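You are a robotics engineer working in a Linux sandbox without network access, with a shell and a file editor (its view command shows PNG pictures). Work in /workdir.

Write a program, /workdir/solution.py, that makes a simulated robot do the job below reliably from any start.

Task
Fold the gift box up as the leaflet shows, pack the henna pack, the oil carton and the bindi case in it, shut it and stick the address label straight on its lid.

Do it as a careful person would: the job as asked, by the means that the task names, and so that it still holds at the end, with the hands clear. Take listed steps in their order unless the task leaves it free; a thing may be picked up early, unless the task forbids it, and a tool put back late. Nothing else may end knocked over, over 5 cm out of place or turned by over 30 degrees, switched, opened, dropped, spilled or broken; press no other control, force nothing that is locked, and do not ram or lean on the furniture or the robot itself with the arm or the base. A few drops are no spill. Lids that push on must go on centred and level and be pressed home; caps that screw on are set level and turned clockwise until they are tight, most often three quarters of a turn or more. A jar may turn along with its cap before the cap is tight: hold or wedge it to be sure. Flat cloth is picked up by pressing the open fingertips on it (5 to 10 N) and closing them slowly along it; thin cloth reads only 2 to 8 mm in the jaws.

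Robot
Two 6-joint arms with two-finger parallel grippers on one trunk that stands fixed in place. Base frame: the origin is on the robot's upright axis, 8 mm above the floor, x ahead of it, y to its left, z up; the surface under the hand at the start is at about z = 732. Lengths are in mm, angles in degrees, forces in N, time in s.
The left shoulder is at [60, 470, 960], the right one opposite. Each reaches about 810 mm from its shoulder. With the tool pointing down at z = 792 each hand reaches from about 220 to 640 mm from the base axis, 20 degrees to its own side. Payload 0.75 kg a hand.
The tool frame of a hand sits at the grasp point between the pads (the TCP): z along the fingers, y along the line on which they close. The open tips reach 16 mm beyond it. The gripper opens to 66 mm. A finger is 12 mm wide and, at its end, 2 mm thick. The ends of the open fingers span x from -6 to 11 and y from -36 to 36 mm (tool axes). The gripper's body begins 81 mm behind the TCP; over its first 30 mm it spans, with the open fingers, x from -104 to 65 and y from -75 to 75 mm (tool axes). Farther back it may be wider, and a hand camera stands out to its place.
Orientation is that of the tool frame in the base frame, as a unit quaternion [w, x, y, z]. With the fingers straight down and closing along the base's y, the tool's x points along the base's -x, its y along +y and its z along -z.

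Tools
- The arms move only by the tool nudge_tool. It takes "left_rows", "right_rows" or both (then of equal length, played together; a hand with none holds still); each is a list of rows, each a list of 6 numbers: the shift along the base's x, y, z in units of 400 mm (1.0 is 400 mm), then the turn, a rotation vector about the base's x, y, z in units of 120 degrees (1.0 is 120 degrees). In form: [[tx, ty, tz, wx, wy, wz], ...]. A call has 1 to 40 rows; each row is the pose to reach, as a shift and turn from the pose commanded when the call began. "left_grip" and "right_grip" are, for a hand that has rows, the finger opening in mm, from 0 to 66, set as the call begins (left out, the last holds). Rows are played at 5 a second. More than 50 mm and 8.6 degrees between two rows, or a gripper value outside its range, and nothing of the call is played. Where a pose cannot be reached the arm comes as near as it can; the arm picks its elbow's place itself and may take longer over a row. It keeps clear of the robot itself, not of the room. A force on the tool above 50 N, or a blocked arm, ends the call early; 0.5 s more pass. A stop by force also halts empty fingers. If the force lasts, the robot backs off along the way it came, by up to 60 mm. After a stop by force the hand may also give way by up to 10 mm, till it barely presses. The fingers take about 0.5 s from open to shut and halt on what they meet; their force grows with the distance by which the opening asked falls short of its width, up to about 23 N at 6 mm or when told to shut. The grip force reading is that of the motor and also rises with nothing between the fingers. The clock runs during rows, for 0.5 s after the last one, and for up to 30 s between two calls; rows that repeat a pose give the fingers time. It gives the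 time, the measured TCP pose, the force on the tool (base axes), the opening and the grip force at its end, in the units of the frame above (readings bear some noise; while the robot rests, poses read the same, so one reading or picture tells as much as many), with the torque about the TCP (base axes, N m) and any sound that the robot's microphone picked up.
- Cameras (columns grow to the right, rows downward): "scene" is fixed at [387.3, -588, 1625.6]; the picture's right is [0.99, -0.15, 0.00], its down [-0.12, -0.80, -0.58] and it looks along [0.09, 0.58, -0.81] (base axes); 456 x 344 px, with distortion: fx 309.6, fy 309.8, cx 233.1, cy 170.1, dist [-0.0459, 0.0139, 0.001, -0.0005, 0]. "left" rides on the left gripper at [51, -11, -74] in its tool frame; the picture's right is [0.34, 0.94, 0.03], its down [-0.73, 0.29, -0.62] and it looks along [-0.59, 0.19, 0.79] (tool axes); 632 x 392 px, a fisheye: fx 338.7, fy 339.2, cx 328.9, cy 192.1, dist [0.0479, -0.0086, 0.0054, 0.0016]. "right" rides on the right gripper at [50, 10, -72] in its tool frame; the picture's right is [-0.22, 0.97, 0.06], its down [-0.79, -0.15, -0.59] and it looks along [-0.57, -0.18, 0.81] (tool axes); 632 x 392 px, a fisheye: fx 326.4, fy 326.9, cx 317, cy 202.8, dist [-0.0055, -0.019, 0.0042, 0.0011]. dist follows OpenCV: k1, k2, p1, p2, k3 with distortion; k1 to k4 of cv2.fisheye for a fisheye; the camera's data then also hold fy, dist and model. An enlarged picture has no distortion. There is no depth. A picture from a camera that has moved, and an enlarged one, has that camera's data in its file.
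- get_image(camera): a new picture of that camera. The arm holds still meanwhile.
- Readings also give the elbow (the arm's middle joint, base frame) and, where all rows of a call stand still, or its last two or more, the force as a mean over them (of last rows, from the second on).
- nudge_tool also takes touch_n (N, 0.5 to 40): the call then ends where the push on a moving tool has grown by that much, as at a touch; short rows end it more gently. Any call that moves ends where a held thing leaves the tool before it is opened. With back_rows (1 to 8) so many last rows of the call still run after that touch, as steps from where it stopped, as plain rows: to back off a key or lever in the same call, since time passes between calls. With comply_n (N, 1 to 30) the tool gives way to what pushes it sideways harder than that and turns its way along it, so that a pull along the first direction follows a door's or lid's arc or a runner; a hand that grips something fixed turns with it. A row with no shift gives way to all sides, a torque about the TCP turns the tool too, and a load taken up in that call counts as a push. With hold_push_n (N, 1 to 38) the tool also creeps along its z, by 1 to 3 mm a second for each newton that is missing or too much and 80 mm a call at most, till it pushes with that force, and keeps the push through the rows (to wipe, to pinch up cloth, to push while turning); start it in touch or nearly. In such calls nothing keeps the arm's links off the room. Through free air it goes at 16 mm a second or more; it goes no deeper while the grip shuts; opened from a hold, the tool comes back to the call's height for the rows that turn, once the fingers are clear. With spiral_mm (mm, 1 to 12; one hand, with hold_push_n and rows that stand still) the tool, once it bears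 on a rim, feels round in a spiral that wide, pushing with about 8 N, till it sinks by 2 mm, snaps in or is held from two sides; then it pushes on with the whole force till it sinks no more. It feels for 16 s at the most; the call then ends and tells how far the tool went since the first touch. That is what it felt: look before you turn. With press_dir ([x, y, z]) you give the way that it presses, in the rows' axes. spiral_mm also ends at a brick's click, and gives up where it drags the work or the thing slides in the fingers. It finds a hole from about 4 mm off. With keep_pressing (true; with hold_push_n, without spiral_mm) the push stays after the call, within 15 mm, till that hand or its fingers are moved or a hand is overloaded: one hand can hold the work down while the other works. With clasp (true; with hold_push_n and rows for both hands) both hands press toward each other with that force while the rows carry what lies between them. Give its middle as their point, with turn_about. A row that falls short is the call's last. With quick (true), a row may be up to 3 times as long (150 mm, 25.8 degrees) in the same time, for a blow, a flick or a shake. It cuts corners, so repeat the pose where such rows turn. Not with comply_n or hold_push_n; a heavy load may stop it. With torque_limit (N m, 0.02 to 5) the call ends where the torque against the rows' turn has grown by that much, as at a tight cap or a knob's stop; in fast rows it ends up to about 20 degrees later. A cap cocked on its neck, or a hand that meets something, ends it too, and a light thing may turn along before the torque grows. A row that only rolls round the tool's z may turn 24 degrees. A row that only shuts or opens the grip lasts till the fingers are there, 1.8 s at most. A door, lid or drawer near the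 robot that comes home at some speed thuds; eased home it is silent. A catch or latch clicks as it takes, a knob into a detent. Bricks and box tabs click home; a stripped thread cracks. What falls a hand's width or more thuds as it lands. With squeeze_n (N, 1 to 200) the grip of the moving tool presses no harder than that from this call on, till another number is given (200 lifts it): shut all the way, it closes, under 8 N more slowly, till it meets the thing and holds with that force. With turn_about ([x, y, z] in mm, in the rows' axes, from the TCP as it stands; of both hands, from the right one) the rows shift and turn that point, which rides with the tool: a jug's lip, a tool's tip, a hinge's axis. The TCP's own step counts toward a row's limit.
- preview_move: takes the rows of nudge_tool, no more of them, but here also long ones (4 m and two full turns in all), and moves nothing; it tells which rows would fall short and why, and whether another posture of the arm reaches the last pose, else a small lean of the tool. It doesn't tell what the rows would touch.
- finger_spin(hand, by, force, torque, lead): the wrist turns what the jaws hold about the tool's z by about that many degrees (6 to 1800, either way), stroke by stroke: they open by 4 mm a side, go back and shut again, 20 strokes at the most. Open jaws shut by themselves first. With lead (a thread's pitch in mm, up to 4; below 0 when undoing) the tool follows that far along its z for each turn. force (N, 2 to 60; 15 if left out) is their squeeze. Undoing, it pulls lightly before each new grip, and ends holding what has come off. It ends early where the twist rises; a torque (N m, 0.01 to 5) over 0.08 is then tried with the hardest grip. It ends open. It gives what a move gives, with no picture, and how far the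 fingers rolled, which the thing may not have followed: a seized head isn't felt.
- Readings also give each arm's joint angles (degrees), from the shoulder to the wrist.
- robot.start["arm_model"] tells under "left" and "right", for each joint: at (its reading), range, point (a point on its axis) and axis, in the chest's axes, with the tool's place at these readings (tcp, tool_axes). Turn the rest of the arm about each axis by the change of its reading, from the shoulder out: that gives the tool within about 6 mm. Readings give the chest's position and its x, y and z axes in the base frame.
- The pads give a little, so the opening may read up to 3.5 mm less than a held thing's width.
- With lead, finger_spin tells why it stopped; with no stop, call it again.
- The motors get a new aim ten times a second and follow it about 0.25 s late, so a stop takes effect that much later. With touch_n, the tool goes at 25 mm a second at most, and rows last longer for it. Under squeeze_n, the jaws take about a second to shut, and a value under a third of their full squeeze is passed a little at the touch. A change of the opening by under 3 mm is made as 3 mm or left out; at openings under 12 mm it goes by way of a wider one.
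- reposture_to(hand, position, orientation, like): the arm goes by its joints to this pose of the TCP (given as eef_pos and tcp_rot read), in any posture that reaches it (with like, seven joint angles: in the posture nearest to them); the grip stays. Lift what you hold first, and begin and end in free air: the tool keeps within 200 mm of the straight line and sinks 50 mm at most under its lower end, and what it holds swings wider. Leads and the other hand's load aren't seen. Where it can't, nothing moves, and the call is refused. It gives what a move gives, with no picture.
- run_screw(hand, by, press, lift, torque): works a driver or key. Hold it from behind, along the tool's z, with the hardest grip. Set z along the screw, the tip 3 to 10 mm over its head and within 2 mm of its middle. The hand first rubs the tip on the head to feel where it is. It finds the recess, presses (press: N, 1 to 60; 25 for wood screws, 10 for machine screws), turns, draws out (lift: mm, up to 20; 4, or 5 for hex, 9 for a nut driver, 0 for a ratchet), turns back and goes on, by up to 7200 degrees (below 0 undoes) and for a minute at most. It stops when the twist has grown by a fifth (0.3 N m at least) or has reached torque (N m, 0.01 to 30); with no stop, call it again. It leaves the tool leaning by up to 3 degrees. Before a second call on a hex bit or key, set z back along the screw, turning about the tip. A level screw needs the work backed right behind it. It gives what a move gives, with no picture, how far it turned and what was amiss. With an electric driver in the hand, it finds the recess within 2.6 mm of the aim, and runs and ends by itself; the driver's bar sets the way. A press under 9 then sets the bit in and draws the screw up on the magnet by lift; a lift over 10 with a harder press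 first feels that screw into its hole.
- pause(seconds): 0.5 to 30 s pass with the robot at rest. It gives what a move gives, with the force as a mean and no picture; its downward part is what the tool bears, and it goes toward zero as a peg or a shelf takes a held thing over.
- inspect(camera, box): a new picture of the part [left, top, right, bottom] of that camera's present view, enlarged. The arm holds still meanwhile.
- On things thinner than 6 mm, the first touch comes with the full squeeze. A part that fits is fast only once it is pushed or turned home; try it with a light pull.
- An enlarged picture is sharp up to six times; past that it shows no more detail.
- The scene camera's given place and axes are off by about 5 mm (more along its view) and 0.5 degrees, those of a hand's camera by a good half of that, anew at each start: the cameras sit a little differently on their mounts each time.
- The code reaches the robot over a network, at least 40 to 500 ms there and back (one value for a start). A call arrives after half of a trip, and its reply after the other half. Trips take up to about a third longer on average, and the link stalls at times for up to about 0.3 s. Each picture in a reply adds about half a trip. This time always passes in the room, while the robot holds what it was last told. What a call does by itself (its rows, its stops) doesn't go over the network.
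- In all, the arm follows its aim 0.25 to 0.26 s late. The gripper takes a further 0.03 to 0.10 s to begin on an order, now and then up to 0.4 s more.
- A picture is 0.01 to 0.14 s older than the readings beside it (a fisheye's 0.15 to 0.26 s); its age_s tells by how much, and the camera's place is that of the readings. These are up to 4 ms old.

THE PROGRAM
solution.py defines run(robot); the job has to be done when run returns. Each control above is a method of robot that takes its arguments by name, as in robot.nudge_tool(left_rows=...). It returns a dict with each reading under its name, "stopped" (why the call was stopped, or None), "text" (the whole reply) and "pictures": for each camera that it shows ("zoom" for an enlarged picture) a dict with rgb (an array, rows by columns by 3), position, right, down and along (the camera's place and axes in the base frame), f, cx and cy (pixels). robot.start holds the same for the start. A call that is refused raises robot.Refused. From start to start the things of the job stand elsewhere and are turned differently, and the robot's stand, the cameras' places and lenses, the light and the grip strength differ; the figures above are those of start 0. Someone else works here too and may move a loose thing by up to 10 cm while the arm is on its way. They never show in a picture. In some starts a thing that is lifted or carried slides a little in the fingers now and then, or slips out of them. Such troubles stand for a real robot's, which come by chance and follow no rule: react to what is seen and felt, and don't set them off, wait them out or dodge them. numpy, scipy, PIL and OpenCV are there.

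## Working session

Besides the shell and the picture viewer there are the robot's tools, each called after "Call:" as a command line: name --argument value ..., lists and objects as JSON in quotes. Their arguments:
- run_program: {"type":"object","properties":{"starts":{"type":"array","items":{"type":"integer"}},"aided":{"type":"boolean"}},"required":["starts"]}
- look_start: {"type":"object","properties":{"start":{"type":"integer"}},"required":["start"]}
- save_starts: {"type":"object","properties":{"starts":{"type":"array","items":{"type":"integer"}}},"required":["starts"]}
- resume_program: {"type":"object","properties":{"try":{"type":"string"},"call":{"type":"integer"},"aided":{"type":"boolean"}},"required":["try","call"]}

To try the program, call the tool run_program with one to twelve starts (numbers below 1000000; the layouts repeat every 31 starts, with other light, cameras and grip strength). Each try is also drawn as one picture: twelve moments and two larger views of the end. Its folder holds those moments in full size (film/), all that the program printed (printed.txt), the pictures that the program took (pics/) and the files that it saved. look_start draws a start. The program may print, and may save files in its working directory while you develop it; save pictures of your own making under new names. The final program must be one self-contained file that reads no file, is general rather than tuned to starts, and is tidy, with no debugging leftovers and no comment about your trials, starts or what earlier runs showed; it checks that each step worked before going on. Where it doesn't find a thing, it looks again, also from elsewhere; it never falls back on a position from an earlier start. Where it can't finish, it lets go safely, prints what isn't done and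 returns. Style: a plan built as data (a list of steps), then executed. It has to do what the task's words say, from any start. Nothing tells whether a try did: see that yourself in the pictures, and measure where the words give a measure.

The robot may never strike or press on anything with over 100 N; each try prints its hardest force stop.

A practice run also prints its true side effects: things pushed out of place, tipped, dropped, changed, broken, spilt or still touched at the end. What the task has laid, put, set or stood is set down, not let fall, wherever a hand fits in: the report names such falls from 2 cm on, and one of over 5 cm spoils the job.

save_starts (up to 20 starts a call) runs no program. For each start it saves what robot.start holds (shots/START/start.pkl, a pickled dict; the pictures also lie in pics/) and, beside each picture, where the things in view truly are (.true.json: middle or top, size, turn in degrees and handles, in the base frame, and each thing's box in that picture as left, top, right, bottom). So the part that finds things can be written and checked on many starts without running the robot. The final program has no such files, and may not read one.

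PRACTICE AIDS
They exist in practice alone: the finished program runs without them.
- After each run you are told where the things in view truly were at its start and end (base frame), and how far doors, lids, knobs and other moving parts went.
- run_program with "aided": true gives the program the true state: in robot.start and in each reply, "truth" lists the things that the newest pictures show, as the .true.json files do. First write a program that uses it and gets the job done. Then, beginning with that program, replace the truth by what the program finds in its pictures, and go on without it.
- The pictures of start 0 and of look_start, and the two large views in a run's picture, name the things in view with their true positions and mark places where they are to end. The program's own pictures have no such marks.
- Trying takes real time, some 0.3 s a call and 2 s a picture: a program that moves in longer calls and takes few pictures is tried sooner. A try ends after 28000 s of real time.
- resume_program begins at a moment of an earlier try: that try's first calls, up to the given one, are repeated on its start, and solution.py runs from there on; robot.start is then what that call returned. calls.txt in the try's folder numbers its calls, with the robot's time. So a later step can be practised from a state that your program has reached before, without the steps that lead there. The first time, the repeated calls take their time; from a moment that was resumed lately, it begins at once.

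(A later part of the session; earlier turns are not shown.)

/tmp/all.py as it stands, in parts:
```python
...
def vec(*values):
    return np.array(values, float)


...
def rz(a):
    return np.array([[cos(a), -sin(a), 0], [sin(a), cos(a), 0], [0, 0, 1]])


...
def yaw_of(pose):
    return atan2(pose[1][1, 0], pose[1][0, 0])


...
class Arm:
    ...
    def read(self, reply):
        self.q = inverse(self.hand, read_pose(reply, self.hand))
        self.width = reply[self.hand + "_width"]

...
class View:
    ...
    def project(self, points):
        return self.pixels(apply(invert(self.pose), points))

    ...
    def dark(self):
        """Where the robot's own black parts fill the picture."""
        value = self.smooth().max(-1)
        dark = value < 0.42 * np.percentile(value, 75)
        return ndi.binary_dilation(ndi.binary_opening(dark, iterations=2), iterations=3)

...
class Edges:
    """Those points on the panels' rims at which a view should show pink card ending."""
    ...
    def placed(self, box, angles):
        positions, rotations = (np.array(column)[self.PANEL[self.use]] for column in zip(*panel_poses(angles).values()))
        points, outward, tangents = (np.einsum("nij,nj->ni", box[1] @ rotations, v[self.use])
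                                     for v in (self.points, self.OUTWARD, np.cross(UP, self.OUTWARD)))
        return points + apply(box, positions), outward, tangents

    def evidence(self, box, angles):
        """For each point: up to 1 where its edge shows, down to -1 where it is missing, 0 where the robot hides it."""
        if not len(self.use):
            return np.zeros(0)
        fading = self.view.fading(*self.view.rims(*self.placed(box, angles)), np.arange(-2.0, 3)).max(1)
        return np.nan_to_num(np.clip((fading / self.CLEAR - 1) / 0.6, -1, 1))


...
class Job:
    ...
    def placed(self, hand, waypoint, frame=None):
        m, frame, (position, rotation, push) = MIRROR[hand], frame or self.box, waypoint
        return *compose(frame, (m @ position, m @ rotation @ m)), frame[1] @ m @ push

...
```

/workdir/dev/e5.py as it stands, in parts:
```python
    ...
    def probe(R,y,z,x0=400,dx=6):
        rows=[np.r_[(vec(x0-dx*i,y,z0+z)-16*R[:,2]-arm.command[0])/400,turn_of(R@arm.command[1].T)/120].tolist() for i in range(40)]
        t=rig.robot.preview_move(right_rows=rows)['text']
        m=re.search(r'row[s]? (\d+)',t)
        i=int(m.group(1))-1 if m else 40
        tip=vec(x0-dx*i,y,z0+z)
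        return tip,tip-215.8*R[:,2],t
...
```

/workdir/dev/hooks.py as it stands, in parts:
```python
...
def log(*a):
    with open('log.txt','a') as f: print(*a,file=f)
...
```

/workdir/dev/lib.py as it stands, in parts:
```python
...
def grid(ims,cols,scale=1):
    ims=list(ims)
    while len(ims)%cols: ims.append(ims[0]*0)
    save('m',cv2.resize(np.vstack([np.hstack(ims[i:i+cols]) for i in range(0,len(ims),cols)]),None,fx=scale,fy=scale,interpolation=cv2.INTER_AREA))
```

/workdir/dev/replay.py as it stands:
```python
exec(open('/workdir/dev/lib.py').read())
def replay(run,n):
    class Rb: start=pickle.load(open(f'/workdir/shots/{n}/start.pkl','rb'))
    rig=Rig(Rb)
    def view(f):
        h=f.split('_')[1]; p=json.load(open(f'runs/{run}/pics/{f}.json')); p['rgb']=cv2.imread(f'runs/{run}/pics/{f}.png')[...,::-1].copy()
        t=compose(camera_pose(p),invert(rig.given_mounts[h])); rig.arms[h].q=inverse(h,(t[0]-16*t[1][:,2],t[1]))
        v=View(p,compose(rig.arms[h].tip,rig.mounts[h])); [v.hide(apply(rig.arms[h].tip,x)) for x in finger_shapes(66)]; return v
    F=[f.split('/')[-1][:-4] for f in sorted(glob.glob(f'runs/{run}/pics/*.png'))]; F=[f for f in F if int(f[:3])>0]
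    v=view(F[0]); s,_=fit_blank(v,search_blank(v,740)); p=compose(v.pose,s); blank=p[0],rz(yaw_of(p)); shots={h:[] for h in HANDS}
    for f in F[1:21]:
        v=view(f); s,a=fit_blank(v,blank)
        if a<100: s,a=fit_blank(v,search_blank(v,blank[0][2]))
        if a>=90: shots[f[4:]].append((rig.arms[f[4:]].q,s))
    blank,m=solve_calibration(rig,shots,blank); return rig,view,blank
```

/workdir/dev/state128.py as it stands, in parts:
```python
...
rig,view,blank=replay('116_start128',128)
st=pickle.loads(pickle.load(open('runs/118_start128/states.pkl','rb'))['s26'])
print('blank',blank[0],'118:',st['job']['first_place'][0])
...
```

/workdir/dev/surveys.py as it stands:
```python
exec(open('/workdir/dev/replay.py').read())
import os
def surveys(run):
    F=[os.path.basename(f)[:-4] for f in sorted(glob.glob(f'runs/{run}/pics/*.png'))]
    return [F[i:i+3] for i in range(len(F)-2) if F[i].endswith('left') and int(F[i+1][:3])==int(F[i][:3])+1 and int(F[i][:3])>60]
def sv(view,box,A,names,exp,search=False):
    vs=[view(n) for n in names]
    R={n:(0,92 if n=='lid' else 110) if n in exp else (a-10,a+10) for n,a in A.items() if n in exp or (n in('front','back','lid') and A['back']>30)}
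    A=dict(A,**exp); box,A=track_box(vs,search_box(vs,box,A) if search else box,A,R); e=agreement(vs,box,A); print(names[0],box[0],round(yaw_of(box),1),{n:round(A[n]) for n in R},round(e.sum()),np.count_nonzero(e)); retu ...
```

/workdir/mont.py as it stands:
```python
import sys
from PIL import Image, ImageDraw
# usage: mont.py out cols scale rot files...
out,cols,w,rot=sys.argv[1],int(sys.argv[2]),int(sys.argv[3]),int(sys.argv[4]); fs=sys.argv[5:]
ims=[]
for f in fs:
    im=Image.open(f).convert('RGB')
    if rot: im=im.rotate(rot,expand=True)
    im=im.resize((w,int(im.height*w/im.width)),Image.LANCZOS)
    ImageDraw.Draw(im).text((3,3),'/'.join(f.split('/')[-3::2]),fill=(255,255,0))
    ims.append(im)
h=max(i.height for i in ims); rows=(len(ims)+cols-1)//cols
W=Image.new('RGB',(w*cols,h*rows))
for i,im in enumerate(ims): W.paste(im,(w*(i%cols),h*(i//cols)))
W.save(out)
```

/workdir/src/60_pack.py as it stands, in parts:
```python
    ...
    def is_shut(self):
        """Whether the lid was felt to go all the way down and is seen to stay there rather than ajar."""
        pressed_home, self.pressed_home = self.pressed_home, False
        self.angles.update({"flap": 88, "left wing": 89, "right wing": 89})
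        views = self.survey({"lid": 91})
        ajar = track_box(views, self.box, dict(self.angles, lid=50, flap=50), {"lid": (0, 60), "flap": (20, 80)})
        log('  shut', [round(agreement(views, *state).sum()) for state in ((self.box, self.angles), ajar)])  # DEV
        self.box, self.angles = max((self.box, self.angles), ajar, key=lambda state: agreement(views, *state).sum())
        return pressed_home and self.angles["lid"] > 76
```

Call:
resume_program --try "127_start137" --call 673 --aided true

```text
start 137: the program crashed; ended at 1379 s after 0 calls; force stops 0; side effects: bk box lid is still touched; bk box flap is still touched; bk box right roll is still touched; picture: runs/130_start137/film.png
truly, at the start (base frame, mm): gift box middle [376.0, -114.0, 750.0], turned -100.0 degrees; henna pack middle [558.0, 292.0, 764.0], turned 127.0 degrees; gift box inside top [379.0, -115.0, 751.0], turned -100.0 degrees; oil carton middle [492.0, 243.0, 767.0], turned -151.0 degrees; bindi case middle [403.0, 224.0, 763.0], turned -34.0 degrees; address label middle [387.0, -433.0, 823.0], turned -126.0 degrees; gift box left inner wall middle [406.0, 57.0, 750.0], turned to -0.0 degrees (shut 90.0, open 0.0); gift box left wall top middle [401.0, 28.0, 750.0], turned to -0.0 degrees (shut 90.0, open 0.0); gift box left outer wall middle [396.0, -1.0, 750.0], turned to -0.0 degrees (shut 90.0, open 0.0); gift board middle [479.0, 243.0, 752.0], turned -60.0 degrees; gift box left front ear middle [319.0, 5.0, 750.0], turned to -0.0 degrees (shut 90.0, open 0.0); gift box left back ear middle [470.0, -22.0, 750.0], turned to 0.0 degrees (shut 90.0, open 0.0); gift box right outer wall middle [355.0, -227.0, 750.0], turned to -0.0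 degrees (shut 90.0, open 0.0); gift box right wall top middle [350.0, -257.0, 750.0], turned to -0.0 degrees (shut 90.0, open 0.0); gift box right back ear middle [432.0, -233.0, 750.0], turned to 0.0 degrees (shut 90.0, open 0.0); gift box right front ear middle [281.0, -206.0, 750.0], turned to -0.0 degrees (shut 90.0, open 0.0)
truly, at the end (base frame, mm): gift box middle [378.0, 0.0, 750.0], turned -92.0 degrees; henna pack middle [410.0, -4.0, 760.0], turned 90.0 degrees; gift box inside top [382.0, 0.0, 751.0], turned -92.0 degrees; oil carton middle [373.0, -32.0, 762.0], turned -93.0 degrees; bindi case middle [368.0, 42.0, 759.0], turned 177.0 degrees; address label middle [387.0, -433.0, 823.0], turned -126.0 degrees; gift box tuck flap middle [378.0, 0.0, 868.0], turned to 143.8 degrees (shut 90.0, open 0.0); gift box right wall top middle [374.0, -85.0, 802.0], turned to 94.5 degrees (shut 90.0, open 0.0); gift box right lid wing middle [384.0, -79.0, 839.0], turned to 85.5 degrees (shut 90.0, open 0.0); gift box right outer wall middle [374.0, -88.0, 776.0], turned to 89.6 degrees (shut 90.0, open 0.0); gift box right inner wall middle [374.0, -81.0, 776.0], turned to 84.7 degrees (shut 90.0, open 0.0); gift box lid middle [404.0, -1.0, 847.0], turned to 26.3 degrees (shut 90.0, open 0.0); gift box right back ear middle [403.0, -86.0, 774.0], turned to 89.6 degrees (shut 90.0, open 0.0); gift box right front ear middle [345.0, -83.0, 775.0], turned to 89.6 degrees (shut 90.0, open 0.0); gift box left lid wing middle [392.0, 82.0, 839.0], turned to 72.3 degrees (shut 90.0, open 0.0); gift box front wall middle [326.0, 2.0, 776.0], turned to 89.6 degrees (shut 90.0, open 0.0)
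truly, parts that move: gift box left inner wall turns from 90 (shut) to 0 (open) degrees: -0 at the start, -0 to 109.9 on the way, 94.3 at the end; gift box left wall top turns from 90 (shut) to 0 (open) degrees: -0 at the start, -0.6 to 98.5 on the way, 84.9 at the end; gift box left outer wall turns from 90 (shut) to 0 (open) degrees: -0 at the start, -0.2 to 90.5 on the way, 89.5 at the end; gift box left front ear turns from 90 (shut) to 0 (open) degrees: -0 at the start, -1.5 to 159.8 on the way, 89.4 at the end; gift box left back ear turns from 90 (shut) to 0 (open) degrees: 0 at the start, -5.8 to 152 on the way, 89.4 at the end; gift box right outer wall turns from 90 (shut) to 0 (open) degrees: -0 at the start, -0 to 91.1 on the way, 89.6 at the end; gift box right wall top turns from 90 (shut) to 0 (open) degrees: -0 at the start, -0 to 98.1 on the way, 94.5 at the end; gift box right back ear turns from 90 (shut) to 0 (open) degrees: 0 at the start, -1.1 to 152.4 on the way, 89.6 at the end
Traceback (most recent call last):
  File "solution.py", line 2098, in run
    rig=Rig(spy); job=Job(rig); Dev.scene=dict(robot.start['pictures']['scene'],rgb=np.zeros((1,1,3)))
  File "solution.py", line 319, in __init__
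    self.mounts = {hand: compose(invert(self.arms[hand].tip), camera_pose(robot.start["pictures"][hand]))
                                                                          ~~~~~~~~~~~~~~~~~~~~~~~^^^^^^
KeyError: 'left'
```

```bash
cd /workdir
cd runs/127_start137/pics; python3 /workdir/mont.py /tmp/a.png 4 390 0 611_left.png 612_right.png 614_left.png 631_left.png 632_right.png 634_left.png 651_left.png 652_right.png 654_left.png 657_right.png 665_left.png 702_left.png; cd /workdir; cat > /tmp/s137.py <<'EOF'
exec(open('/workdir/dev/surveys.py').read())
rig,view,blank=replay('127_start137',137); S=surveys('127_start137')
st=pickle.loads(pickle.load(open('runs/118_start128/states.pkl','rb'))['s22'])
A=st['job']['angles']; box=(vec(375,0,blank[0][2]),rz(0))
for s in S:
    n=int(s[0][:3])
    if 575<=n<740:
        exp={'left wing':A['left wing'],'right wing':A['right wing'],'flap':A['flap']}
        if n==611: exp.update({'left wing':76,'right wing':76})
        box,A,vs=sv(view,box,A,s,exp,True)
EOF
python3 /tmp/s137.py; sed -n 545,666p runs/127_start137/calls.txt | awk '{printf "%s:%s:%s ",$1,$2,substr($4,1,1)}'; grep -n "USUAL_SIZES =" -A3 src/38*
```

```text
575_left [375.25   2.28 750.99] -1.0 {'front': 89, 'back': 87, 'lid': 4, 'flap': -3, 'left wing': -3, 'right wing': 4} 168 182
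583_left [371.63   2.73 750.99] -0.5 {'front': 92, 'back': 87, 'lid': 1, 'flap': 2, 'left wing': -5, 'right wing': -4} 188 188
611_left [377.14   3.72 750.99] -3.0 {'front': 92, 'back': 88, 'lid': 0, 'flap': -2, 'left wing': 74, 'right wing': 70} 185 188
631_left [379.81   3.74 750.99] -2.3 {'front': 91, 'back': 90, 'lid': -1, 'flap': -4, 'left wing': 78, 'right wing': 70} 167 175
651_left [363.05   5.95 750.99] 9.0 {'front': 89, 'back': 91, 'lid': 0, 'flap': 0, 'left wing': 82, 'right wing': 72} 140 146
662_left [362.48   5.08 750.99] 9.0 {'front': 92, 'back': 92, 'lid': -1, 'flap': 3, 'left wing': 80, 'right wing': 71} 141 150
679_left [373.51   1.55 750.99] -0.3 {'front': 93, 'back': 91, 'lid': -1, 'flap': 0, 'left wing': 64, 'right wing': 69} 114 121
699_left [374.96   1.45 750.99] -1.2 {'front': 91, 'back': 91, 'lid': -3, 'flap': 0, 'left wing': 69, 'right wing': 79} 167 178
722_left [375.68   1.6  750.99] -2.0 {'front': 91, 'back': 90, 'lid': 1, 'flap': 55, 'left wing': 114, 'right wing': 79} 88 98
545:1075.6:n 546:1077.6:n 547:1081.6:n 548:1083.3:n 549:1084.9:n 550:1088.9:n 551:1090.0:n 552:1091.1:n 553:1092.3:n 554:1093.6:n 555:1093.7:g 556:1093.8:g 557:1097.0:n 558:1097.0:g 559:1100.0:n 560:1107.5:n 561:1109.5:n 562:1112.3:n 563:1114.7:n 564:1115.9:n 565:1116.8:n 566:1118.1:n 567:1128.6:p 568:1129.4:n 569:1130.8:n 570:1133.2:n 571:1134.9:n 572:1139.2:n 573:1141.0:n 574:1141.1:g 575:1141.2:g 576:1144.4:n 577:1144.4:g 578:1147.4:n 579:1154.2:n 580:1156.3:n 581:1159.0:n 582:1162.0:n 583:1162.8:n 584:1164.2:n 585:1165.5:n 586:1176.0:p 587:1176.8:n 588:1178.1:n 589:1180.5:n 590:1182.3:n 591:1186.5:n 592:1187.8:n 593:1187.9:g 594:1188.0:g 595:1191.2:n 596:1191.2:g 597:1194.2:n 598:1199.2:n 599:1199.2:g 600:1202.2:n 601:1207.3:n 602:1208.5:n 603:1209.5:n 604:1209.5:g 605:1209.6:g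 606:1212.8:n 607:1212.8:g 608:1215.8:n 609:1220.3:n 610:1222.2:n 611:1223.4:n 612:1224.9:n 613:1226.3:n 614:1227.1:n 615:1228.6:n 616:1229.8:n 617:1230.8:n 618:1231.7:n 619:1236.1:n 620:1237.8:n 621:1237.9:g 622:1238.0:g 623:1241.2:n 624:1241.2:g 625:1244.2:n 626:1250.1:n 627:1252.0:n 628:1254.8:n 629:1257.2:n 630:1258.7:n 631:1259.9:n 632:1261.2:n 633:1271.8:p 634:1273.1:n 635:1274.5:n 636:1276.9:n 637:1278.7:n 638:1282.8:n 639:1284.2:n 640:1284.2:g 641:1284.3:g 642:1287.5:n 643:1287.6:g 644:1290.6:n 645:1297.5:n 646:1299.5:n 647:1304.4:n 648:1307.9:n 649:1309.3:n 650:1311.0:n 651:1315.9:n 652:1327.4:p 653:1330.4:n 654:1331.6:n 655:1333.6:n 656:1337.0:n 657:1340.3:n 658:1345.3:n 659:1347.1:n 660:1351.4:n 661:1352.8:n 662:1352.8:g 663:1352.9:g 664:1356.1:n 665:1356.2:g 666:1359.2:n 7:USUAL_SIZES = {HENNA: vec(124, 29, 17), OIL: vec(69, 23, 22), BINDI: vec(48, 39, 16), BOARD: vec(226, 145, 8), LABEL: vec(78, 55, 0.2)}
8-CORNERS = np.array(list(itertools.product((-0.5, 0.5), repeat=3)))
9-
10-
```

View /tmp/a.png

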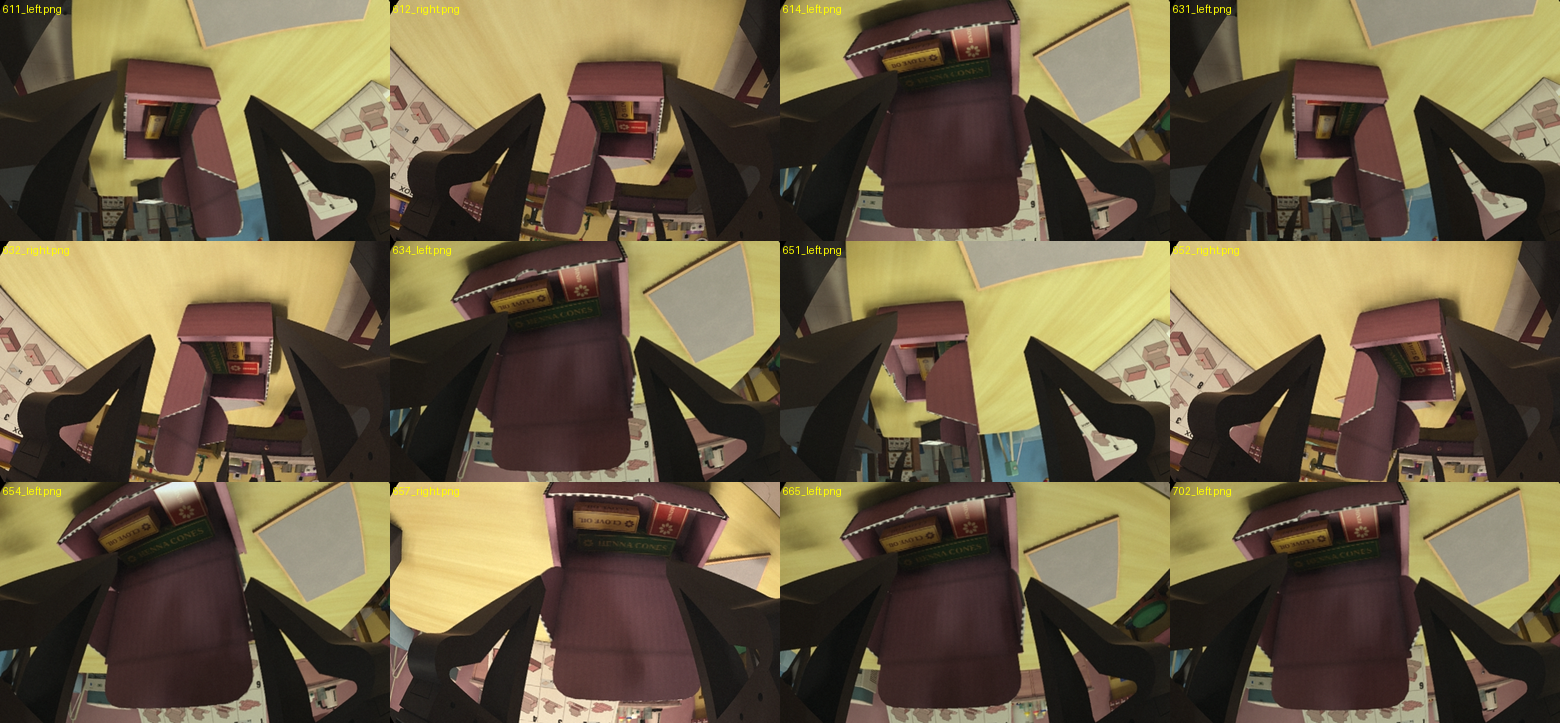

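```bash
cd /workdir && cat > solution.py <<'EOF'
import cv2, numpy as np
def run(robot):
    s=robot.start
    for h in('left','right'): print(h,s[h+'_eef_pos'],s[h+'_width'],s[h+'_contact_force'])
    ims=[robot.get_image(camera=c)['pictures'][c]['rgb'] for c in('left','right')]
    z=robot.inspect(camera='scene',box=[170,130,280,215])['pictures']['zoom']['rgb']
    ims.append(cv2.resize(np.asarray(z,np.uint8),(508,392)))
    cv2.imwrite('probe.png',np.hstack(ims).astype(np.uint8)[...,::-1])
EOF
cp solution.py dev/probe.py
```

```text
(no output)
```

Call:
resume_program --try "127_start137" --call 580

```text
start 137: the program ran to its end; ended at 1157 s after 3 calls; force stops 0; side effects: bk box right roll is still touched; picture: runs/131_start137/film.png
truly, at the start (base frame, mm): gift box middle [376.0, -114.0, 750.0], turned -100.0 degrees; henna pack middle [558.0, 292.0, 764.0], turned 127.0 degrees; gift box inside top [379.0, -115.0, 751.0], turned -100.0 degrees; oil carton middle [492.0, 243.0, 767.0], turned -151.0 degrees; bindi case middle [403.0, 224.0, 763.0], turned -34.0 degrees; address label middle [387.0, -433.0, 823.0], turned -126.0 degrees; gift box left inner wall middle [406.0, 57.0, 750.0], turned to -0.0 degrees (shut 90.0, open 0.0); gift box left wall top middle [401.0, 28.0, 750.0], turned to -0.0 degrees (shut 90.0, open 0.0); gift box left outer wall middle [396.0, -1.0, 750.0], turned to -0.0 degrees (shut 90.0, open 0.0); gift board middle [479.0, 243.0, 752.0], turned -60.0 degrees; gift box left front ear middle [319.0, 5.0, 750.0], turned to -0.0 degrees (shut 90.0, open 0.0); gift box left back ear middle [470.0, -22.0, 750.0], turned to 0.0 degrees (shut 90.0, open 0.0); gift box right outer wall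 middle [355.0, -227.0, 750.0], turned to -0.0 degrees (shut 90.0, open 0.0); gift box right wall top middle [350.0, -257.0, 750.0], turned to -0.0 degrees (shut 90.0, open 0.0); gift box right back ear middle [432.0, -233.0, 750.0], turned to 0.0 degrees (shut 90.0, open 0.0); gift box right front ear middle [281.0, -206.0, 750.0], turned to -0.0 degrees (shut 90.0, open 0.0)
truly, at the end (base frame, mm): gift box middle [383.0, 3.0, 751.0], turned -92.0 degrees; henna pack middle [415.0, -1.0, 761.0], turned 90.0 degrees; gift box inside top [387.0, 3.0, 752.0], turned -92.0 degrees; oil carton middle [378.0, -29.0, 763.0], turned -93.0 degrees; bindi case middle [373.0, 45.0, 760.0], turned 177.0 degrees; address label middle [387.0, -433.0, 823.0], turned -126.0 degrees; gift box right wall top middle [379.0, -83.0, 802.0], turned to 95.1 degrees (shut 90.0, open 0.0); gift box right outer wall middle [379.0, -86.0, 776.0], turned to 89.4 degrees (shut 90.0, open 0.0); gift box right inner wall middle [380.0, -79.0, 776.0], turned to 84.1 degrees (shut 90.0, open 0.0); gift box right front ear middle [350.0, -81.0, 775.0], turned to 89.4 degrees (shut 90.0, open 0.0); gift box right lid wing middle [414.0, -82.0, 854.0], turned to 72.7 degrees (shut 90.0, open 0.0); gift box front wall middle [331.0, 5.0, 777.0], turned to 89.5 degrees (shut 90.0, open 0.0); gift box lid middle [435.0, 0.0, 854.0], turned to -0.4 degrees (shut 90.0, open 0.0); gift box back wall middle [434.0, 1.0, 778.0], turned to 89.6 degrees (shut 90.0, open 0.0); gift box left lid wing middle [419.0, 79.0, 856.0], turned to 85.1 degrees (shut 90.0, open 0.0); gift box left wall top middle [386.0, 87.0, 805.0], turned to 84.7 degrees (shut 90.0, open 0.0)
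truly, parts that move: gift box left inner wall turns from 90 (shut) to 0 (open) degrees: -0 at the start, -0 to 109.9 on the way, 94.5 at the end; gift box left wall top turns from 90 (shut) to 0 (open) degrees: -0 at the start, -0.6 to 98.5 on the way, 84.7 at the end; gift box left outer wall turns from 90 (shut) to 0 (open) degrees: -0 at the start, -0.2 to 90.5 on the way, 89.5 at the end; gift box left front ear turns from 90 (shut) to 0 (open) degrees: -0 at the start, -1.5 to 159.8 on the way, 89.4 at the end; gift box left back ear turns from 90 (shut) to 0 (open) degrees: 0 at the start, -5.8 to 152 on the way, 89.4 at the end; gift box right outer wall turns from 90 (shut) to 0 (open) degrees: -0 at the start, -0 to 91.1 on the way, 89.4 at the end; gift box right wall top turns from 90 (shut) to 0 (open) degrees: -0 at the start, -0 to 98.1 on the way, 95.1 at the end; gift box right back ear turns from 90 (shut) to 0 (open) degrees: 0 at the start, -1.1 to 152.4 on the way, 89.4 at the end
left [368.2, 183.6, 890.3] 65.5 [3.9, -3.3, -2.2]
right [364.0, -82.1, 811.6] 0.0 [5.3, 2.6, 22.4]
```

Call:
resume_program --try "127_start137" --call 585

```text
start 137: the program ran to its end; ended at 1166 s after 3 calls; force stops 0; side effects: bk box right roll is still touched; bk box lid is still touched; picture: runs/132_start137/film.png
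truly, at the start (base frame, mm): gift box middle [376.0, -114.0, 750.0], turned -100.0 degrees; henna pack middle [558.0, 292.0, 764.0], turned 127.0 degrees; gift box inside top [379.0, -115.0, 751.0], turned -100.0 degrees; oil carton middle [492.0, 243.0, 767.0], turned -151.0 degrees; bindi case middle [403.0, 224.0, 763.0], turned -34.0 degrees; address label middle [387.0, -433.0, 823.0], turned -126.0 degrees; gift box left inner wall middle [406.0, 57.0, 750.0], turned to -0.0 degrees (shut 90.0, open 0.0); gift box left wall top middle [401.0, 28.0, 750.0], turned to -0.0 degrees (shut 90.0, open 0.0); gift box left outer wall middle [396.0, -1.0, 750.0], turned to -0.0 degrees (shut 90.0, open 0.0); gift board middle [479.0, 243.0, 752.0], turned -60.0 degrees; gift box left front ear middle [319.0, 5.0, 750.0], turned to -0.0 degrees (shut 90.0, open 0.0); gift box left back ear middle [470.0, -22.0, 750.0], turned to 0.0 degrees (shut 90.0, open 0.0); gift box right outer wall middle [355.0, -227.0, 750.0], turned to -0.0 degrees (shut 90.0, open 0.0); gift box right wall top middle [350.0, -257.0, 750.0], turned to -0.0 degrees (shut 90.0, open 0.0); gift box right back ear middle [432.0, -233.0, 750.0], turned to 0.0 degrees (shut 90.0, open 0.0); gift box right front ear middle [281.0, -206.0, 750.0], turned to -0.0 degrees (shut 90.0, open 0.0)
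truly, at the end (base frame, mm): gift box middle [372.0, 4.0, 750.0], turned -87.0 degrees; henna pack middle [405.0, 3.0, 760.0], turned 95.0 degrees; gift box inside top [376.0, 4.0, 752.0], turned -87.0 degrees; oil carton middle [371.0, -28.0, 762.0], turned -88.0 degrees; bindi case middle [359.0, 45.0, 759.0], turned -178.0 degrees; address label middle [387.0, -433.0, 823.0], turned -126.0 degrees; gift box right wall top middle [377.0, -81.0, 802.0], turned to 95.2 degrees (shut 90.0, open 0.0); gift box right outer wall middle [377.0, -84.0, 776.0], turned to 89.5 degrees (shut 90.0, open 0.0); gift box right inner wall middle [377.0, -77.0, 776.0], turned to 84.0 degrees (shut 90.0, open 0.0); gift box left lid wing middle [396.0, 84.0, 853.0], turned to 85.1 degrees (shut 90.0, open 0.0); gift box right lid wing middle [405.0, -77.0, 852.0], turned to 72.7 degrees (shut 90.0, open 0.0); gift box right front ear middle [348.0, -83.0, 775.0], turned to 89.4 degrees (shut 90.0, open 0.0); gift box lid middle [419.0, 6.0, 853.0], turned to 2.9 degrees (shut 90.0, open 0.0); gift box tuck flap middle [413.0, 5.0, 926.0], turned to 0.0 degrees (shut 90.0, open 0.0); gift box left wall top middle [368.0, 89.0, 804.0], turned to 84.7 degrees (shut 90.0, open 0.0); gift box front wall middle [321.0, 1.0, 776.0], turned to 89.5 degrees (shut 90.0, open 0.0)
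truly, parts that move: gift box left inner wall turns from 90 (shut) to 0 (open) degrees: -0 at the start, -0 to -0 on the way, -0 at the end; gift box left wall top turns from 90 (shut) to 0 (open) degrees: -0 at the start, -0 to 84.7 on the way, 84.7 at the end; gift box left outer wall turns from 90 (shut) to 0 (open) degrees: -0 at the start, -0 to -0 on the way, -0 at the end; gift box left front ear turns from 90 (shut) to 0 (open) degrees: -0 at the start, -0 to -0 on the way, -0 at the end; gift box left back ear turns from 90 (shut) to 0 (open) degrees: 0 at the start, 0 to 89.5 on the way, 89.4 at the end; gift box right outer wall turns from 90 (shut) to 0 (open) degrees: -0 at the start, -0 to 89.5 on the way, 89.5 at the end; gift box right wall top turns from 90 (shut) to 0 (open) degrees: -0 at the start, -0 to 95.2 on the way, 95.2 at the end; gift box right back ear turns from 90 (shut) to 0 (open) degrees: 0 at the start, 0 to 0 on the way, 0 at the end
left [426.8, 71.8, 862.5] 16.9 [-3.2, 3.9, 1.2]
right [361.6, -81.1, 811.5] 0.0 [3.2, 2.3, 21.0]
```

```bash
cd /workdir; ls -d runs/13*; python3 - <<'EOF'
import cv2,glob,numpy as np
f=sorted(glob.glob('/workdir/runs/13*/probe.png')); cv2.imwrite('/tmp/a.png',np.vstack([cv2.imread(x) for x in f]))
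EOF
```

```text
runs/130_start137
runs/131_start137
runs/132_start137
```

View /tmp/a.png

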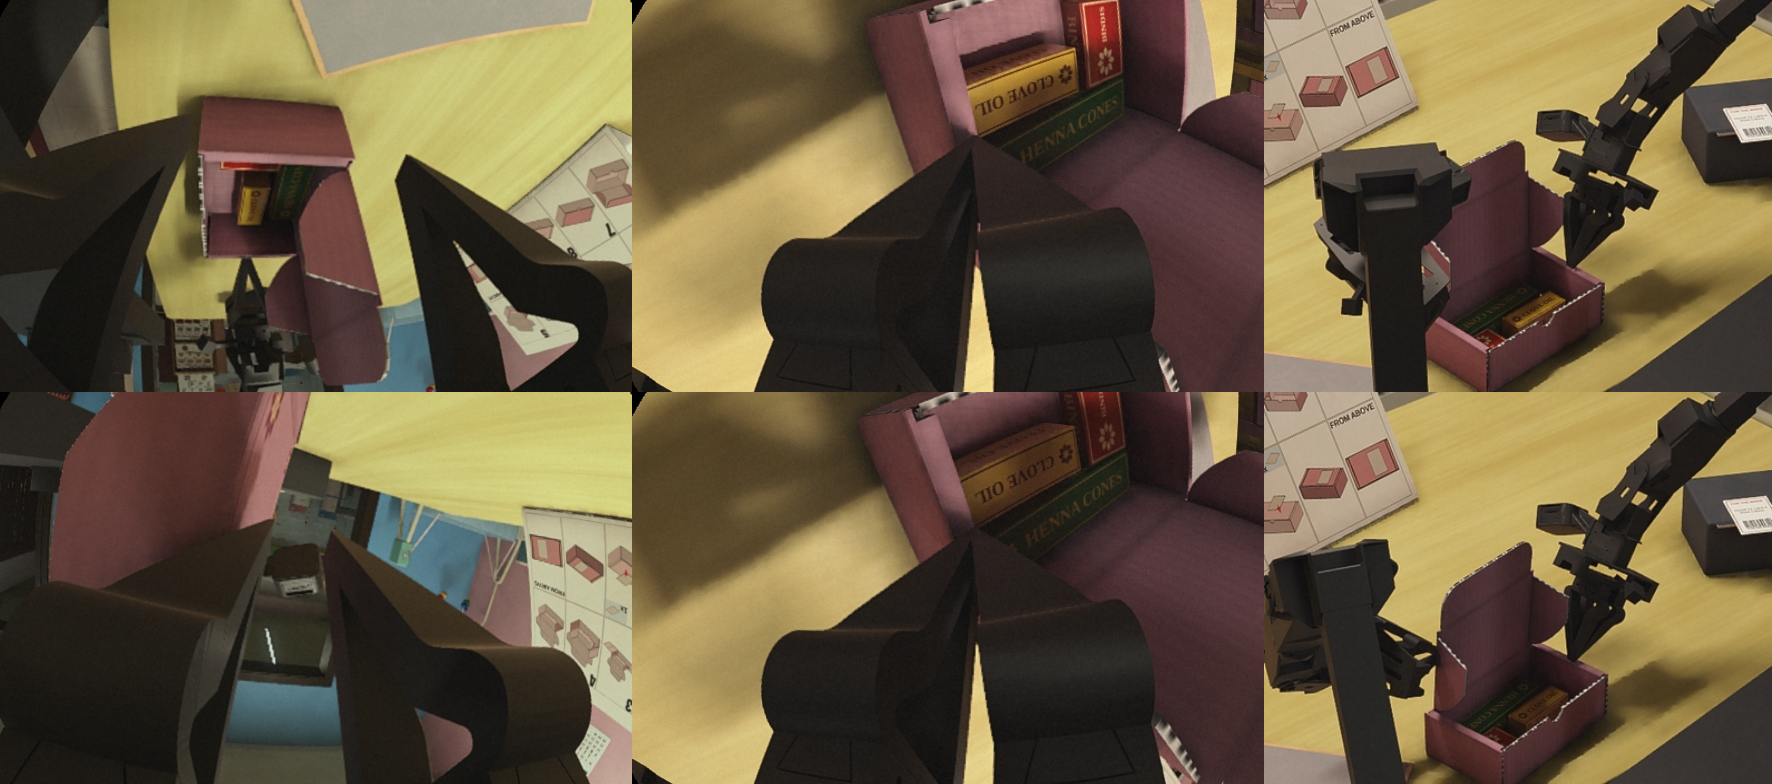

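```bash
cd /workdir && cat > /tmp/s137.py <<'EOF'
exec(open('/workdir/dev/surveys.py').read())
rig,view,blank=replay('127_start137',137); S={int(s[0][:3]):s for s in surveys('127_start137')}; print(blank[0],yaw_of(blank),list(S))
st=pickle.loads(pickle.load(open('runs/118_start128/states.pkl','rb'))['s22'])
A=st['job']['angles']; box=(vec(375,0,blank[0][2]),rz(0)); print({k:round(v) for k,v in A.items()}); ims=[]
for n,exp in((575,{}),(583,{}),(611,{'left wing':76,'right wing':76}),(631,{'left wing':92})):
    box,A,vs=sv(view,box,A,S[n],exp)
    if n>600:
      for v in vs:
        im=np.clip(v.rgb.astype(float)**0.7*5.5,0,255).astype(np.uint8).copy(); e=Edges(v,box,A); ev=e.evidence(box,A); P=v.project(e.placed(box,A)[0])
        for p,x in zip(P,ev):
            if np.all(np.isfinite(p)): cv2.circle(im,tuple(int(round(c)) for c in p),1,(0,255,0) if x>0 else (255,0,0) if x<0 else (0,0,255),-1)
        ims.append(im)
grid(ims,3,1)
EOF
python3 /tmp/s137.py; grep -n "def save" -A3 dev/lib.py; sed -n 1,110p src/30_vision*
```

```text
[ 375.16 -113.11  750.99] -10.379995420369113 [91, 108, 130, 147, 181, 198, 223, 247, 264, 288, 320, 328, 346, 370, 406, 419, 427, 445, 486, 532, 575, 583, 611, 631, 651, 662, 679, 699, 722, 744]
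{'floor': 0, 'front': 90, 'back': 88, 'lid': 5, 'flap': 0, 'left front ear': 90, 'left back ear': 90, 'left wing': 0, 'left outer': 90, 'left top': 90, 'left inner': 90, 'right front ear': 90, 'right back ear': 90, 'right wing': 0, 'right outer': 90, 'right top': 90, 'right inner': 90}
575_left [375.29   2.35 750.99] -0.9 {'front': 89, 'back': 86, 'lid': 4} 177 185
583_left [374.46   2.51 750.99] -0.6 {'front': 89, 'back': 85, 'lid': 6} 181 190
611_left [376.79   3.88 750.99] -3.2 {'front': 92, 'back': 87, 'lid': 1, 'left wing': 30, 'right wing': 71} 174 178
631_left [378.97   4.15 750.99] -2.9 {'front': 92, 'back': 89, 'lid': 0, 'left wing': 82} 170 174
10:def save(name,im): cv2.imwrite('/workdir/pics/'+name+'.png',np.ascontiguousarray(im[...,::-1]) if im.ndim==3 else im)
11-def scatter(sets,w=330,h=260,title=''):
12-    im=np.full((h,w,3),255,np.uint8); al=np.vstack([np.c_[x,y] for x,y in sets]); lo,hi=al.min(0),al.max(0); hi=hi+1e-6
13-    f=lambda p:(int(15+(p[0]-lo[0])/(hi[0]-lo[0])*(w-30)),int(h-15-(p[1]-lo[1])/(hi[1]-lo[1])*(h-30)))

# ---------------------------------------------------------------- pictures

def camera_pose(picture):
    axes = np.array([picture["right"], picture["down"], picture["along"]], float).T
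    return vec(*picture["position"]), Rotation.from_matrix(axes).as_matrix()


def sample(image, pixels):
    """Image values at pixels; NaN outside the picture."""
    grid = pixels.astype(np.float32).reshape(len(pixels), -1, 2)
    values = cv2.remap(image, grid[..., 0], grid[..., 1], cv2.INTER_LINEAR,
                       borderMode=cv2.BORDER_CONSTANT, borderValue=(np.nan,) * 4)
    return values.reshape(pixels.shape[:-1] + image.shape[2:])


class View:
    """A picture with its lens and the camera's pose."""

    def __init__(self, picture, pose):
        self.lens = {key: value for key, value in picture.items() if key != "rgb"}
        self.rgb = np.asarray(picture["rgb"], np.uint8)
        self.pose = pose
        self.fingers = np.zeros(self.rgb.shape[:2], bool)

    def hide(self, points):
        """Mark what a convex part of a hand covers."""
        seen = apply(invert(self.pose), points)
        if np.sum(seen[:, 2] > 2) > 2:
            hull = cv2.convexHull(np.round(self.pixels(seen[seen[:, 2] > 2])).astype(np.int32))
            self.fingers |= cv2.fillConvexPoly(np.zeros(self.fingers.shape, np.uint8), hull, 1) > 0

    def pixels(self, points):
        """Pixels of points given in the camera's frame."""
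        lens = self.lens
        x, y, z = np.moveaxis(points, -1, 0)
        if lens.get("model") == "fisheye":
            radius = np.hypot(x, y) + 1e-9
            angle = np.arctan2(radius, z)
            gain = angle * np.polyval([*lens["dist"][::-1], 1], angle ** 2) / radius
            x, y = x * gain, y * gain
        else:
            x, y = x / np.maximum(z, 1e-3), y / np.maximum(z, 1e-3)
            if "dist" in lens:
                k1, k2, p1, p2, k3 = lens["dist"]
                r2 = x * x + y * y
                gain = np.polyval([k3, k2, k1, 1], r2)
                x, y = (x * gain + 2 * p1 * x * y + p2 * (r2 + 2 * x * x),
                        y * gain + p1 * (r2 + 2 * y * y) + 2 * p2 * x * y)
        return np.stack([lens["cx"] + lens["f"] * x, lens["cy"] + lens.get("fy", lens["f"]) * y], -1)

    def project(self, points):
        return self.pixels(apply(invert(self.pose), points))

    def smooth(self):
        return cv2.GaussianBlur(self.rgb.astype(np.float32), (0, 0), 0.7)

    def dark(self):
        """Where the robot's own black parts fill the picture."""
        value = self.smooth().max(-1)
        dark = value < 0.42 * np.percentile(value, 75)
        return ndi.binary_dilation(ndi.binary_opening(dark, iterations=2), iterations=3)

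    def pinkness(self):
        """High on the card, lower on the table, NaN on the robot."""
        pink = np.log(self.smooth() + 12) @ np.float32([0.3, -1, 0.7])
        pink[self.dark()] = np.nan
        return pink

    def tint(self):
        """Red and blue against green, on a log scale; NaN on the robot."""
        tint = np.log(self.smooth() + 12) @ np.float32([[1, 0], [-1, -1], [0, 1]])
        tint[self.dark()] = np.nan
        return tint

    def slopes(self):
        return np.dstack([ndi.gaussian_filter(self.tint, (0.9, 0.9, 0), order, truncate=2.3) for order in ((0, 1, 0), (1, 0, 0))])

    def rims(self, points, outward, tangents):
        """Pixels of points on edges, and the unit vectors across these edges, outward."""
        pixels = self.project(points)
        across = unit(self.project(points + tangents) - pixels) @ np.array([[0, 1], [-1, 0]])
        return pixels, across * np.sign(np.sum(across * (self.project(points + outward) - pixels), -1, keepdims=True))

    def fading(self, pixels, across, offsets):
        """How steeply the card's pink fades outward, at offsets from each pixel."""
        slopes = sample(self.slopes, pixels[:, None] + across[:, None] * offsets[:, None])
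        drop = -slopes[..., :2] * across[:, None, :1] - slopes[..., 2:] * across[:, None, 1:]
        return np.linalg.norm(np.maximum(drop, 0), axis=-1)


def edge_points(polygon, step=4.0, shortest=5.0, trim=1.5):
    """Points along a flat polygon's sides, and the outward normals there."""
    polygon = np.asarray(polygon, float)
    following = np.roll(polygon, -1, 0)
    winding = np.sign(np.sum(polygon[:, 0] * following[:, 1] - polygon[:, 1] * following[:, 0]))
    points, normals = [], []
    for a, b in zip(polygon, following):
        length = np.linalg.norm(b - a)
        if length >= shortest:
            along, count = (b - a) / length, max(1, int((length - 2 * trim) / step))
            for s in trim + (np.arange(count) + 0.5) / count * (length - 2 * trim):
                points.append([*(a + along * s), 0])
                normals.append([winding * along[1], -winding * along[0], 0])
    return np.array(points), np.array(normals)


def strongest(response, offsets, reach):
```

View /workdir/pics/m.png

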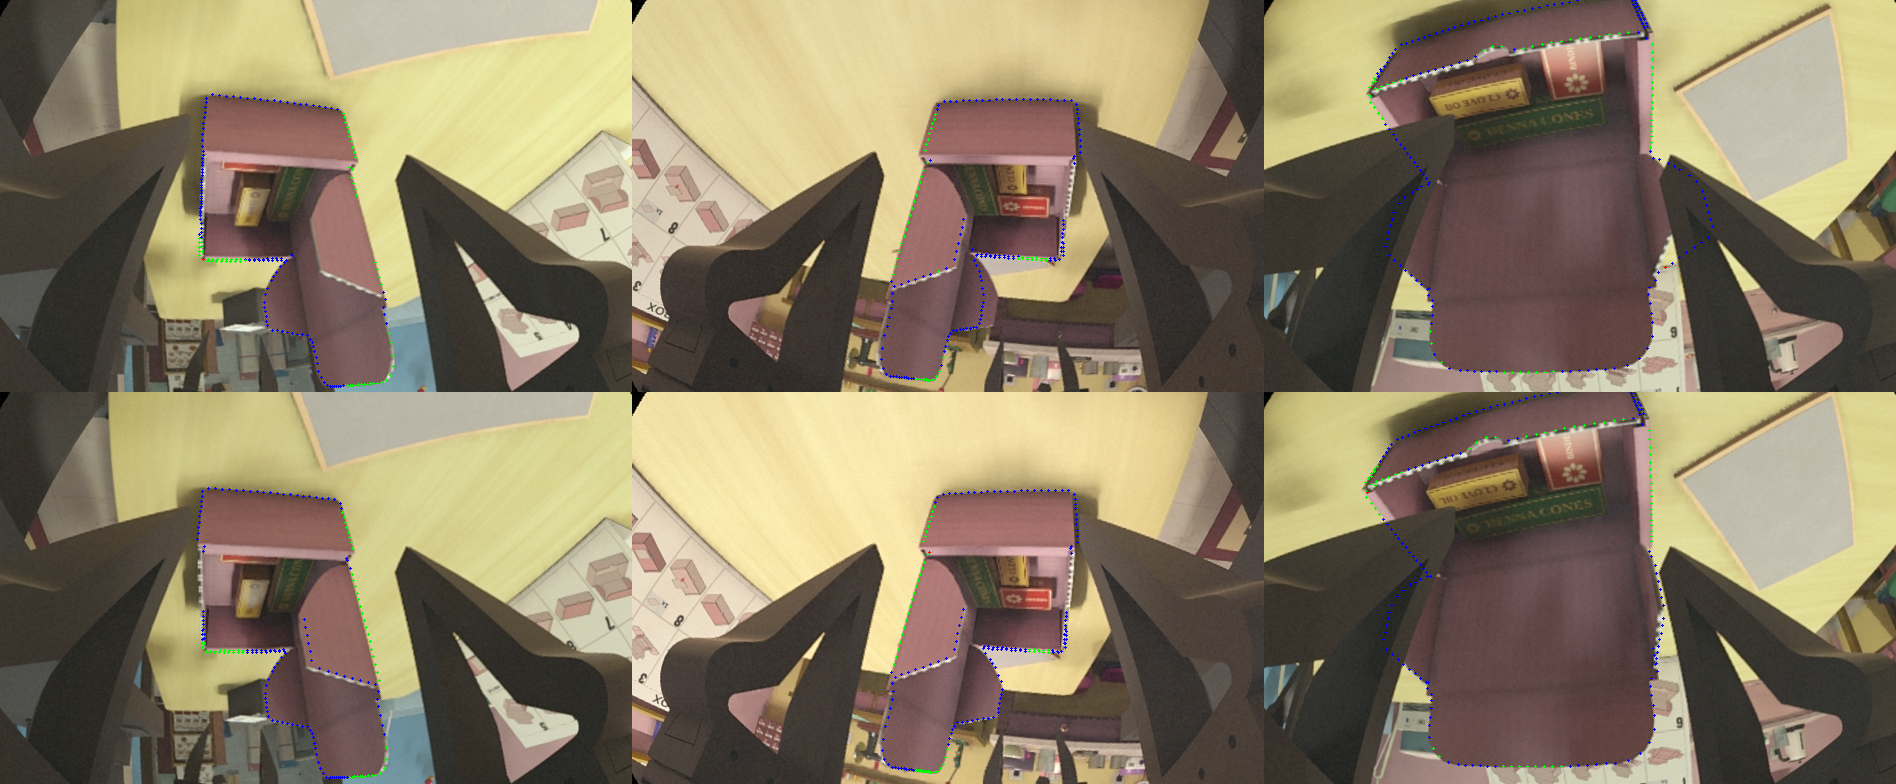

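```bash
cd /workdir; grep -n "dark()" src/*; cat > /tmp/dk.py <<'EOF'
import cv2,glob,numpy as np,scipy.ndimage as ndi
rows=[]
for d in sorted(glob.glob('/workdir/runs/1[012][02356 7]_start*')+glob.glob('/workdir/runs/098_start*')):
    F=sorted(glob.glob(d+'/pics/*.png'))
    if len(F)<110: continue
    S=[F[i] for i in range(len(F)-2) if F[i].endswith('left.png') and int(F[i+1].split('/')[-1][:3])==int(F[i].split('/')[-1][:3])+1 and 'right' in F[i+1]]
    f=S[-3]; im=cv2.GaussianBlur(cv2.imread(f)[...,::-1].astype(np.float32),(0,0),0.7); v=im.max(-1); dark=v<0.42*np.percentile(v,75)
    red=np.log(im[...,0]+12)-np.log(im[...,1]+12)
    fing=np.zeros_like(dark); fing[250:380,20:90]=True; fing[300:380,540:600]=True
    card=np.zeros_like(dark); card[305:350,335:370]=True
    rows.append((dark[card].mean(),d.split('/')[-1],np.percentile(red[dark],25),np.percentile(red[fing&dark],[50,99]),np.percentile(red[card],10),f))
rows.sort(key=lambda r:-r[0])
for r in rows[:22]: print('%.2f %s ref %.2f fing %s card %.2f'%(r[0],r[1],r[2],r[3].round(2),r[4]))
print(len(rows),'max finger above ref',np.sort([r[3][1]-r[2] for r in rows])[-6:].round(2),'min card above ref',np.sort([r[4]-r[2] for r in rows])[:8].round(2))
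ims=[]
for r in rows[:8]+sorted(rows,key=lambda r:r[2]-r[3][1])[:4]:
    raw=cv2.imread(r[5]); im=cv2.GaussianBlur(raw[...,::-1].astype(np.float32),(0,0),0.7); v=im.max(-1); dark=v<0.42*np.percentile(v,75); red=np.log(im[...,0]+12)-np.log(im[...,1]+12)
    dark&=red<np.percentile(red[dark],25)+0.2; m=ndi.binary_dilation(ndi.binary_opening(dark,iterations=2),iterations=3)
    raw[m]=raw[m]//2+np.uint8([100,40,0]); ims.append(cv2.resize(raw,(395,245)))
cv2.imwrite('/tmp/a.png',np.vstack([np.hstack(ims[i:i+4]) for i in (0,4,8)]))
EOF
python3 /tmp/dk.py
```

```text
src/30_vision.py:67:        pink[self.dark()] = np.nan
src/30_vision.py:74:        tint[self.dark()] = np.nan
src/38_things.py:25:        image[view.dark() | ndi.binary_dilation(gifts, iterations=4)] = np.nan
0.64 127_start135 ref 0.11 fing [0.13 0.3 ] card 0.07
0.59 100_start22 ref 0.11 fing [0.1  0.17] card -0.03
0.56 123_start116 ref 0.12 fing [0.13 0.21] card 0.29
0.52 112_start84 ref 0.07 fing [0.06 0.11] card -0.39
0.45 123_start132 ref 0.13 fing [0.14 0.26] card -0.31
0.44 115_start111 ref 0.14 fing [0.15 0.26] card -0.06
0.42 115_start104 ref 0.16 fing [0.17 0.26] card -0.16
0.40 115_start112 ref 0.13 fing [0.14 0.24] card 0.00
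0.37 115_start110 ref 0.11 fing [0.12 0.24] card 0.06
0.37 115_start101 ref 0.10 fing [0.12 0.17] card -0.39
0.36 127_start137 ref 0.03 fing [0.01 0.12] card 0.30
0.31 098_start81 ref 0.12 fing [0.13 0.21] card 0.14
0.27 115_start105 ref 0.14 fing [0.14 0.2 ] card -0.21
0.26 123_start123 ref -0.06 fing [-0.05  0.03] card -0.12
0.25 098_start95 ref 0.11 fing [0.1  0.19] card 0.04
0.24 115_start100 ref 0.10 fing [0.14 0.2 ] card 0.35
0.23 123_start118 ref 0.10 fing [0.11 0.19] card 0.16
0.21 112_start89 ref 0.12 fing [0.13 0.2 ] card 0.25
0.21 098_start93 ref 0.09 fing [0.09 0.16] card 0.14
0.20 098_start78 ref 0.04 fing [0.06 0.14] card 0.18
0.19 112_start88 ref 0.06 fing [0.07 0.18] card -0.03
0.18 115_start102 ref 0.11 fing [0.11 0.23] card -0.01
81 max finger above ref [0.16 0.16 0.16 0.17 0.19 0.2 ] min card above ref [-0.54 -0.48 -0.47 -0.46 -0.44 -0.44 -0.42 -0.35]
```

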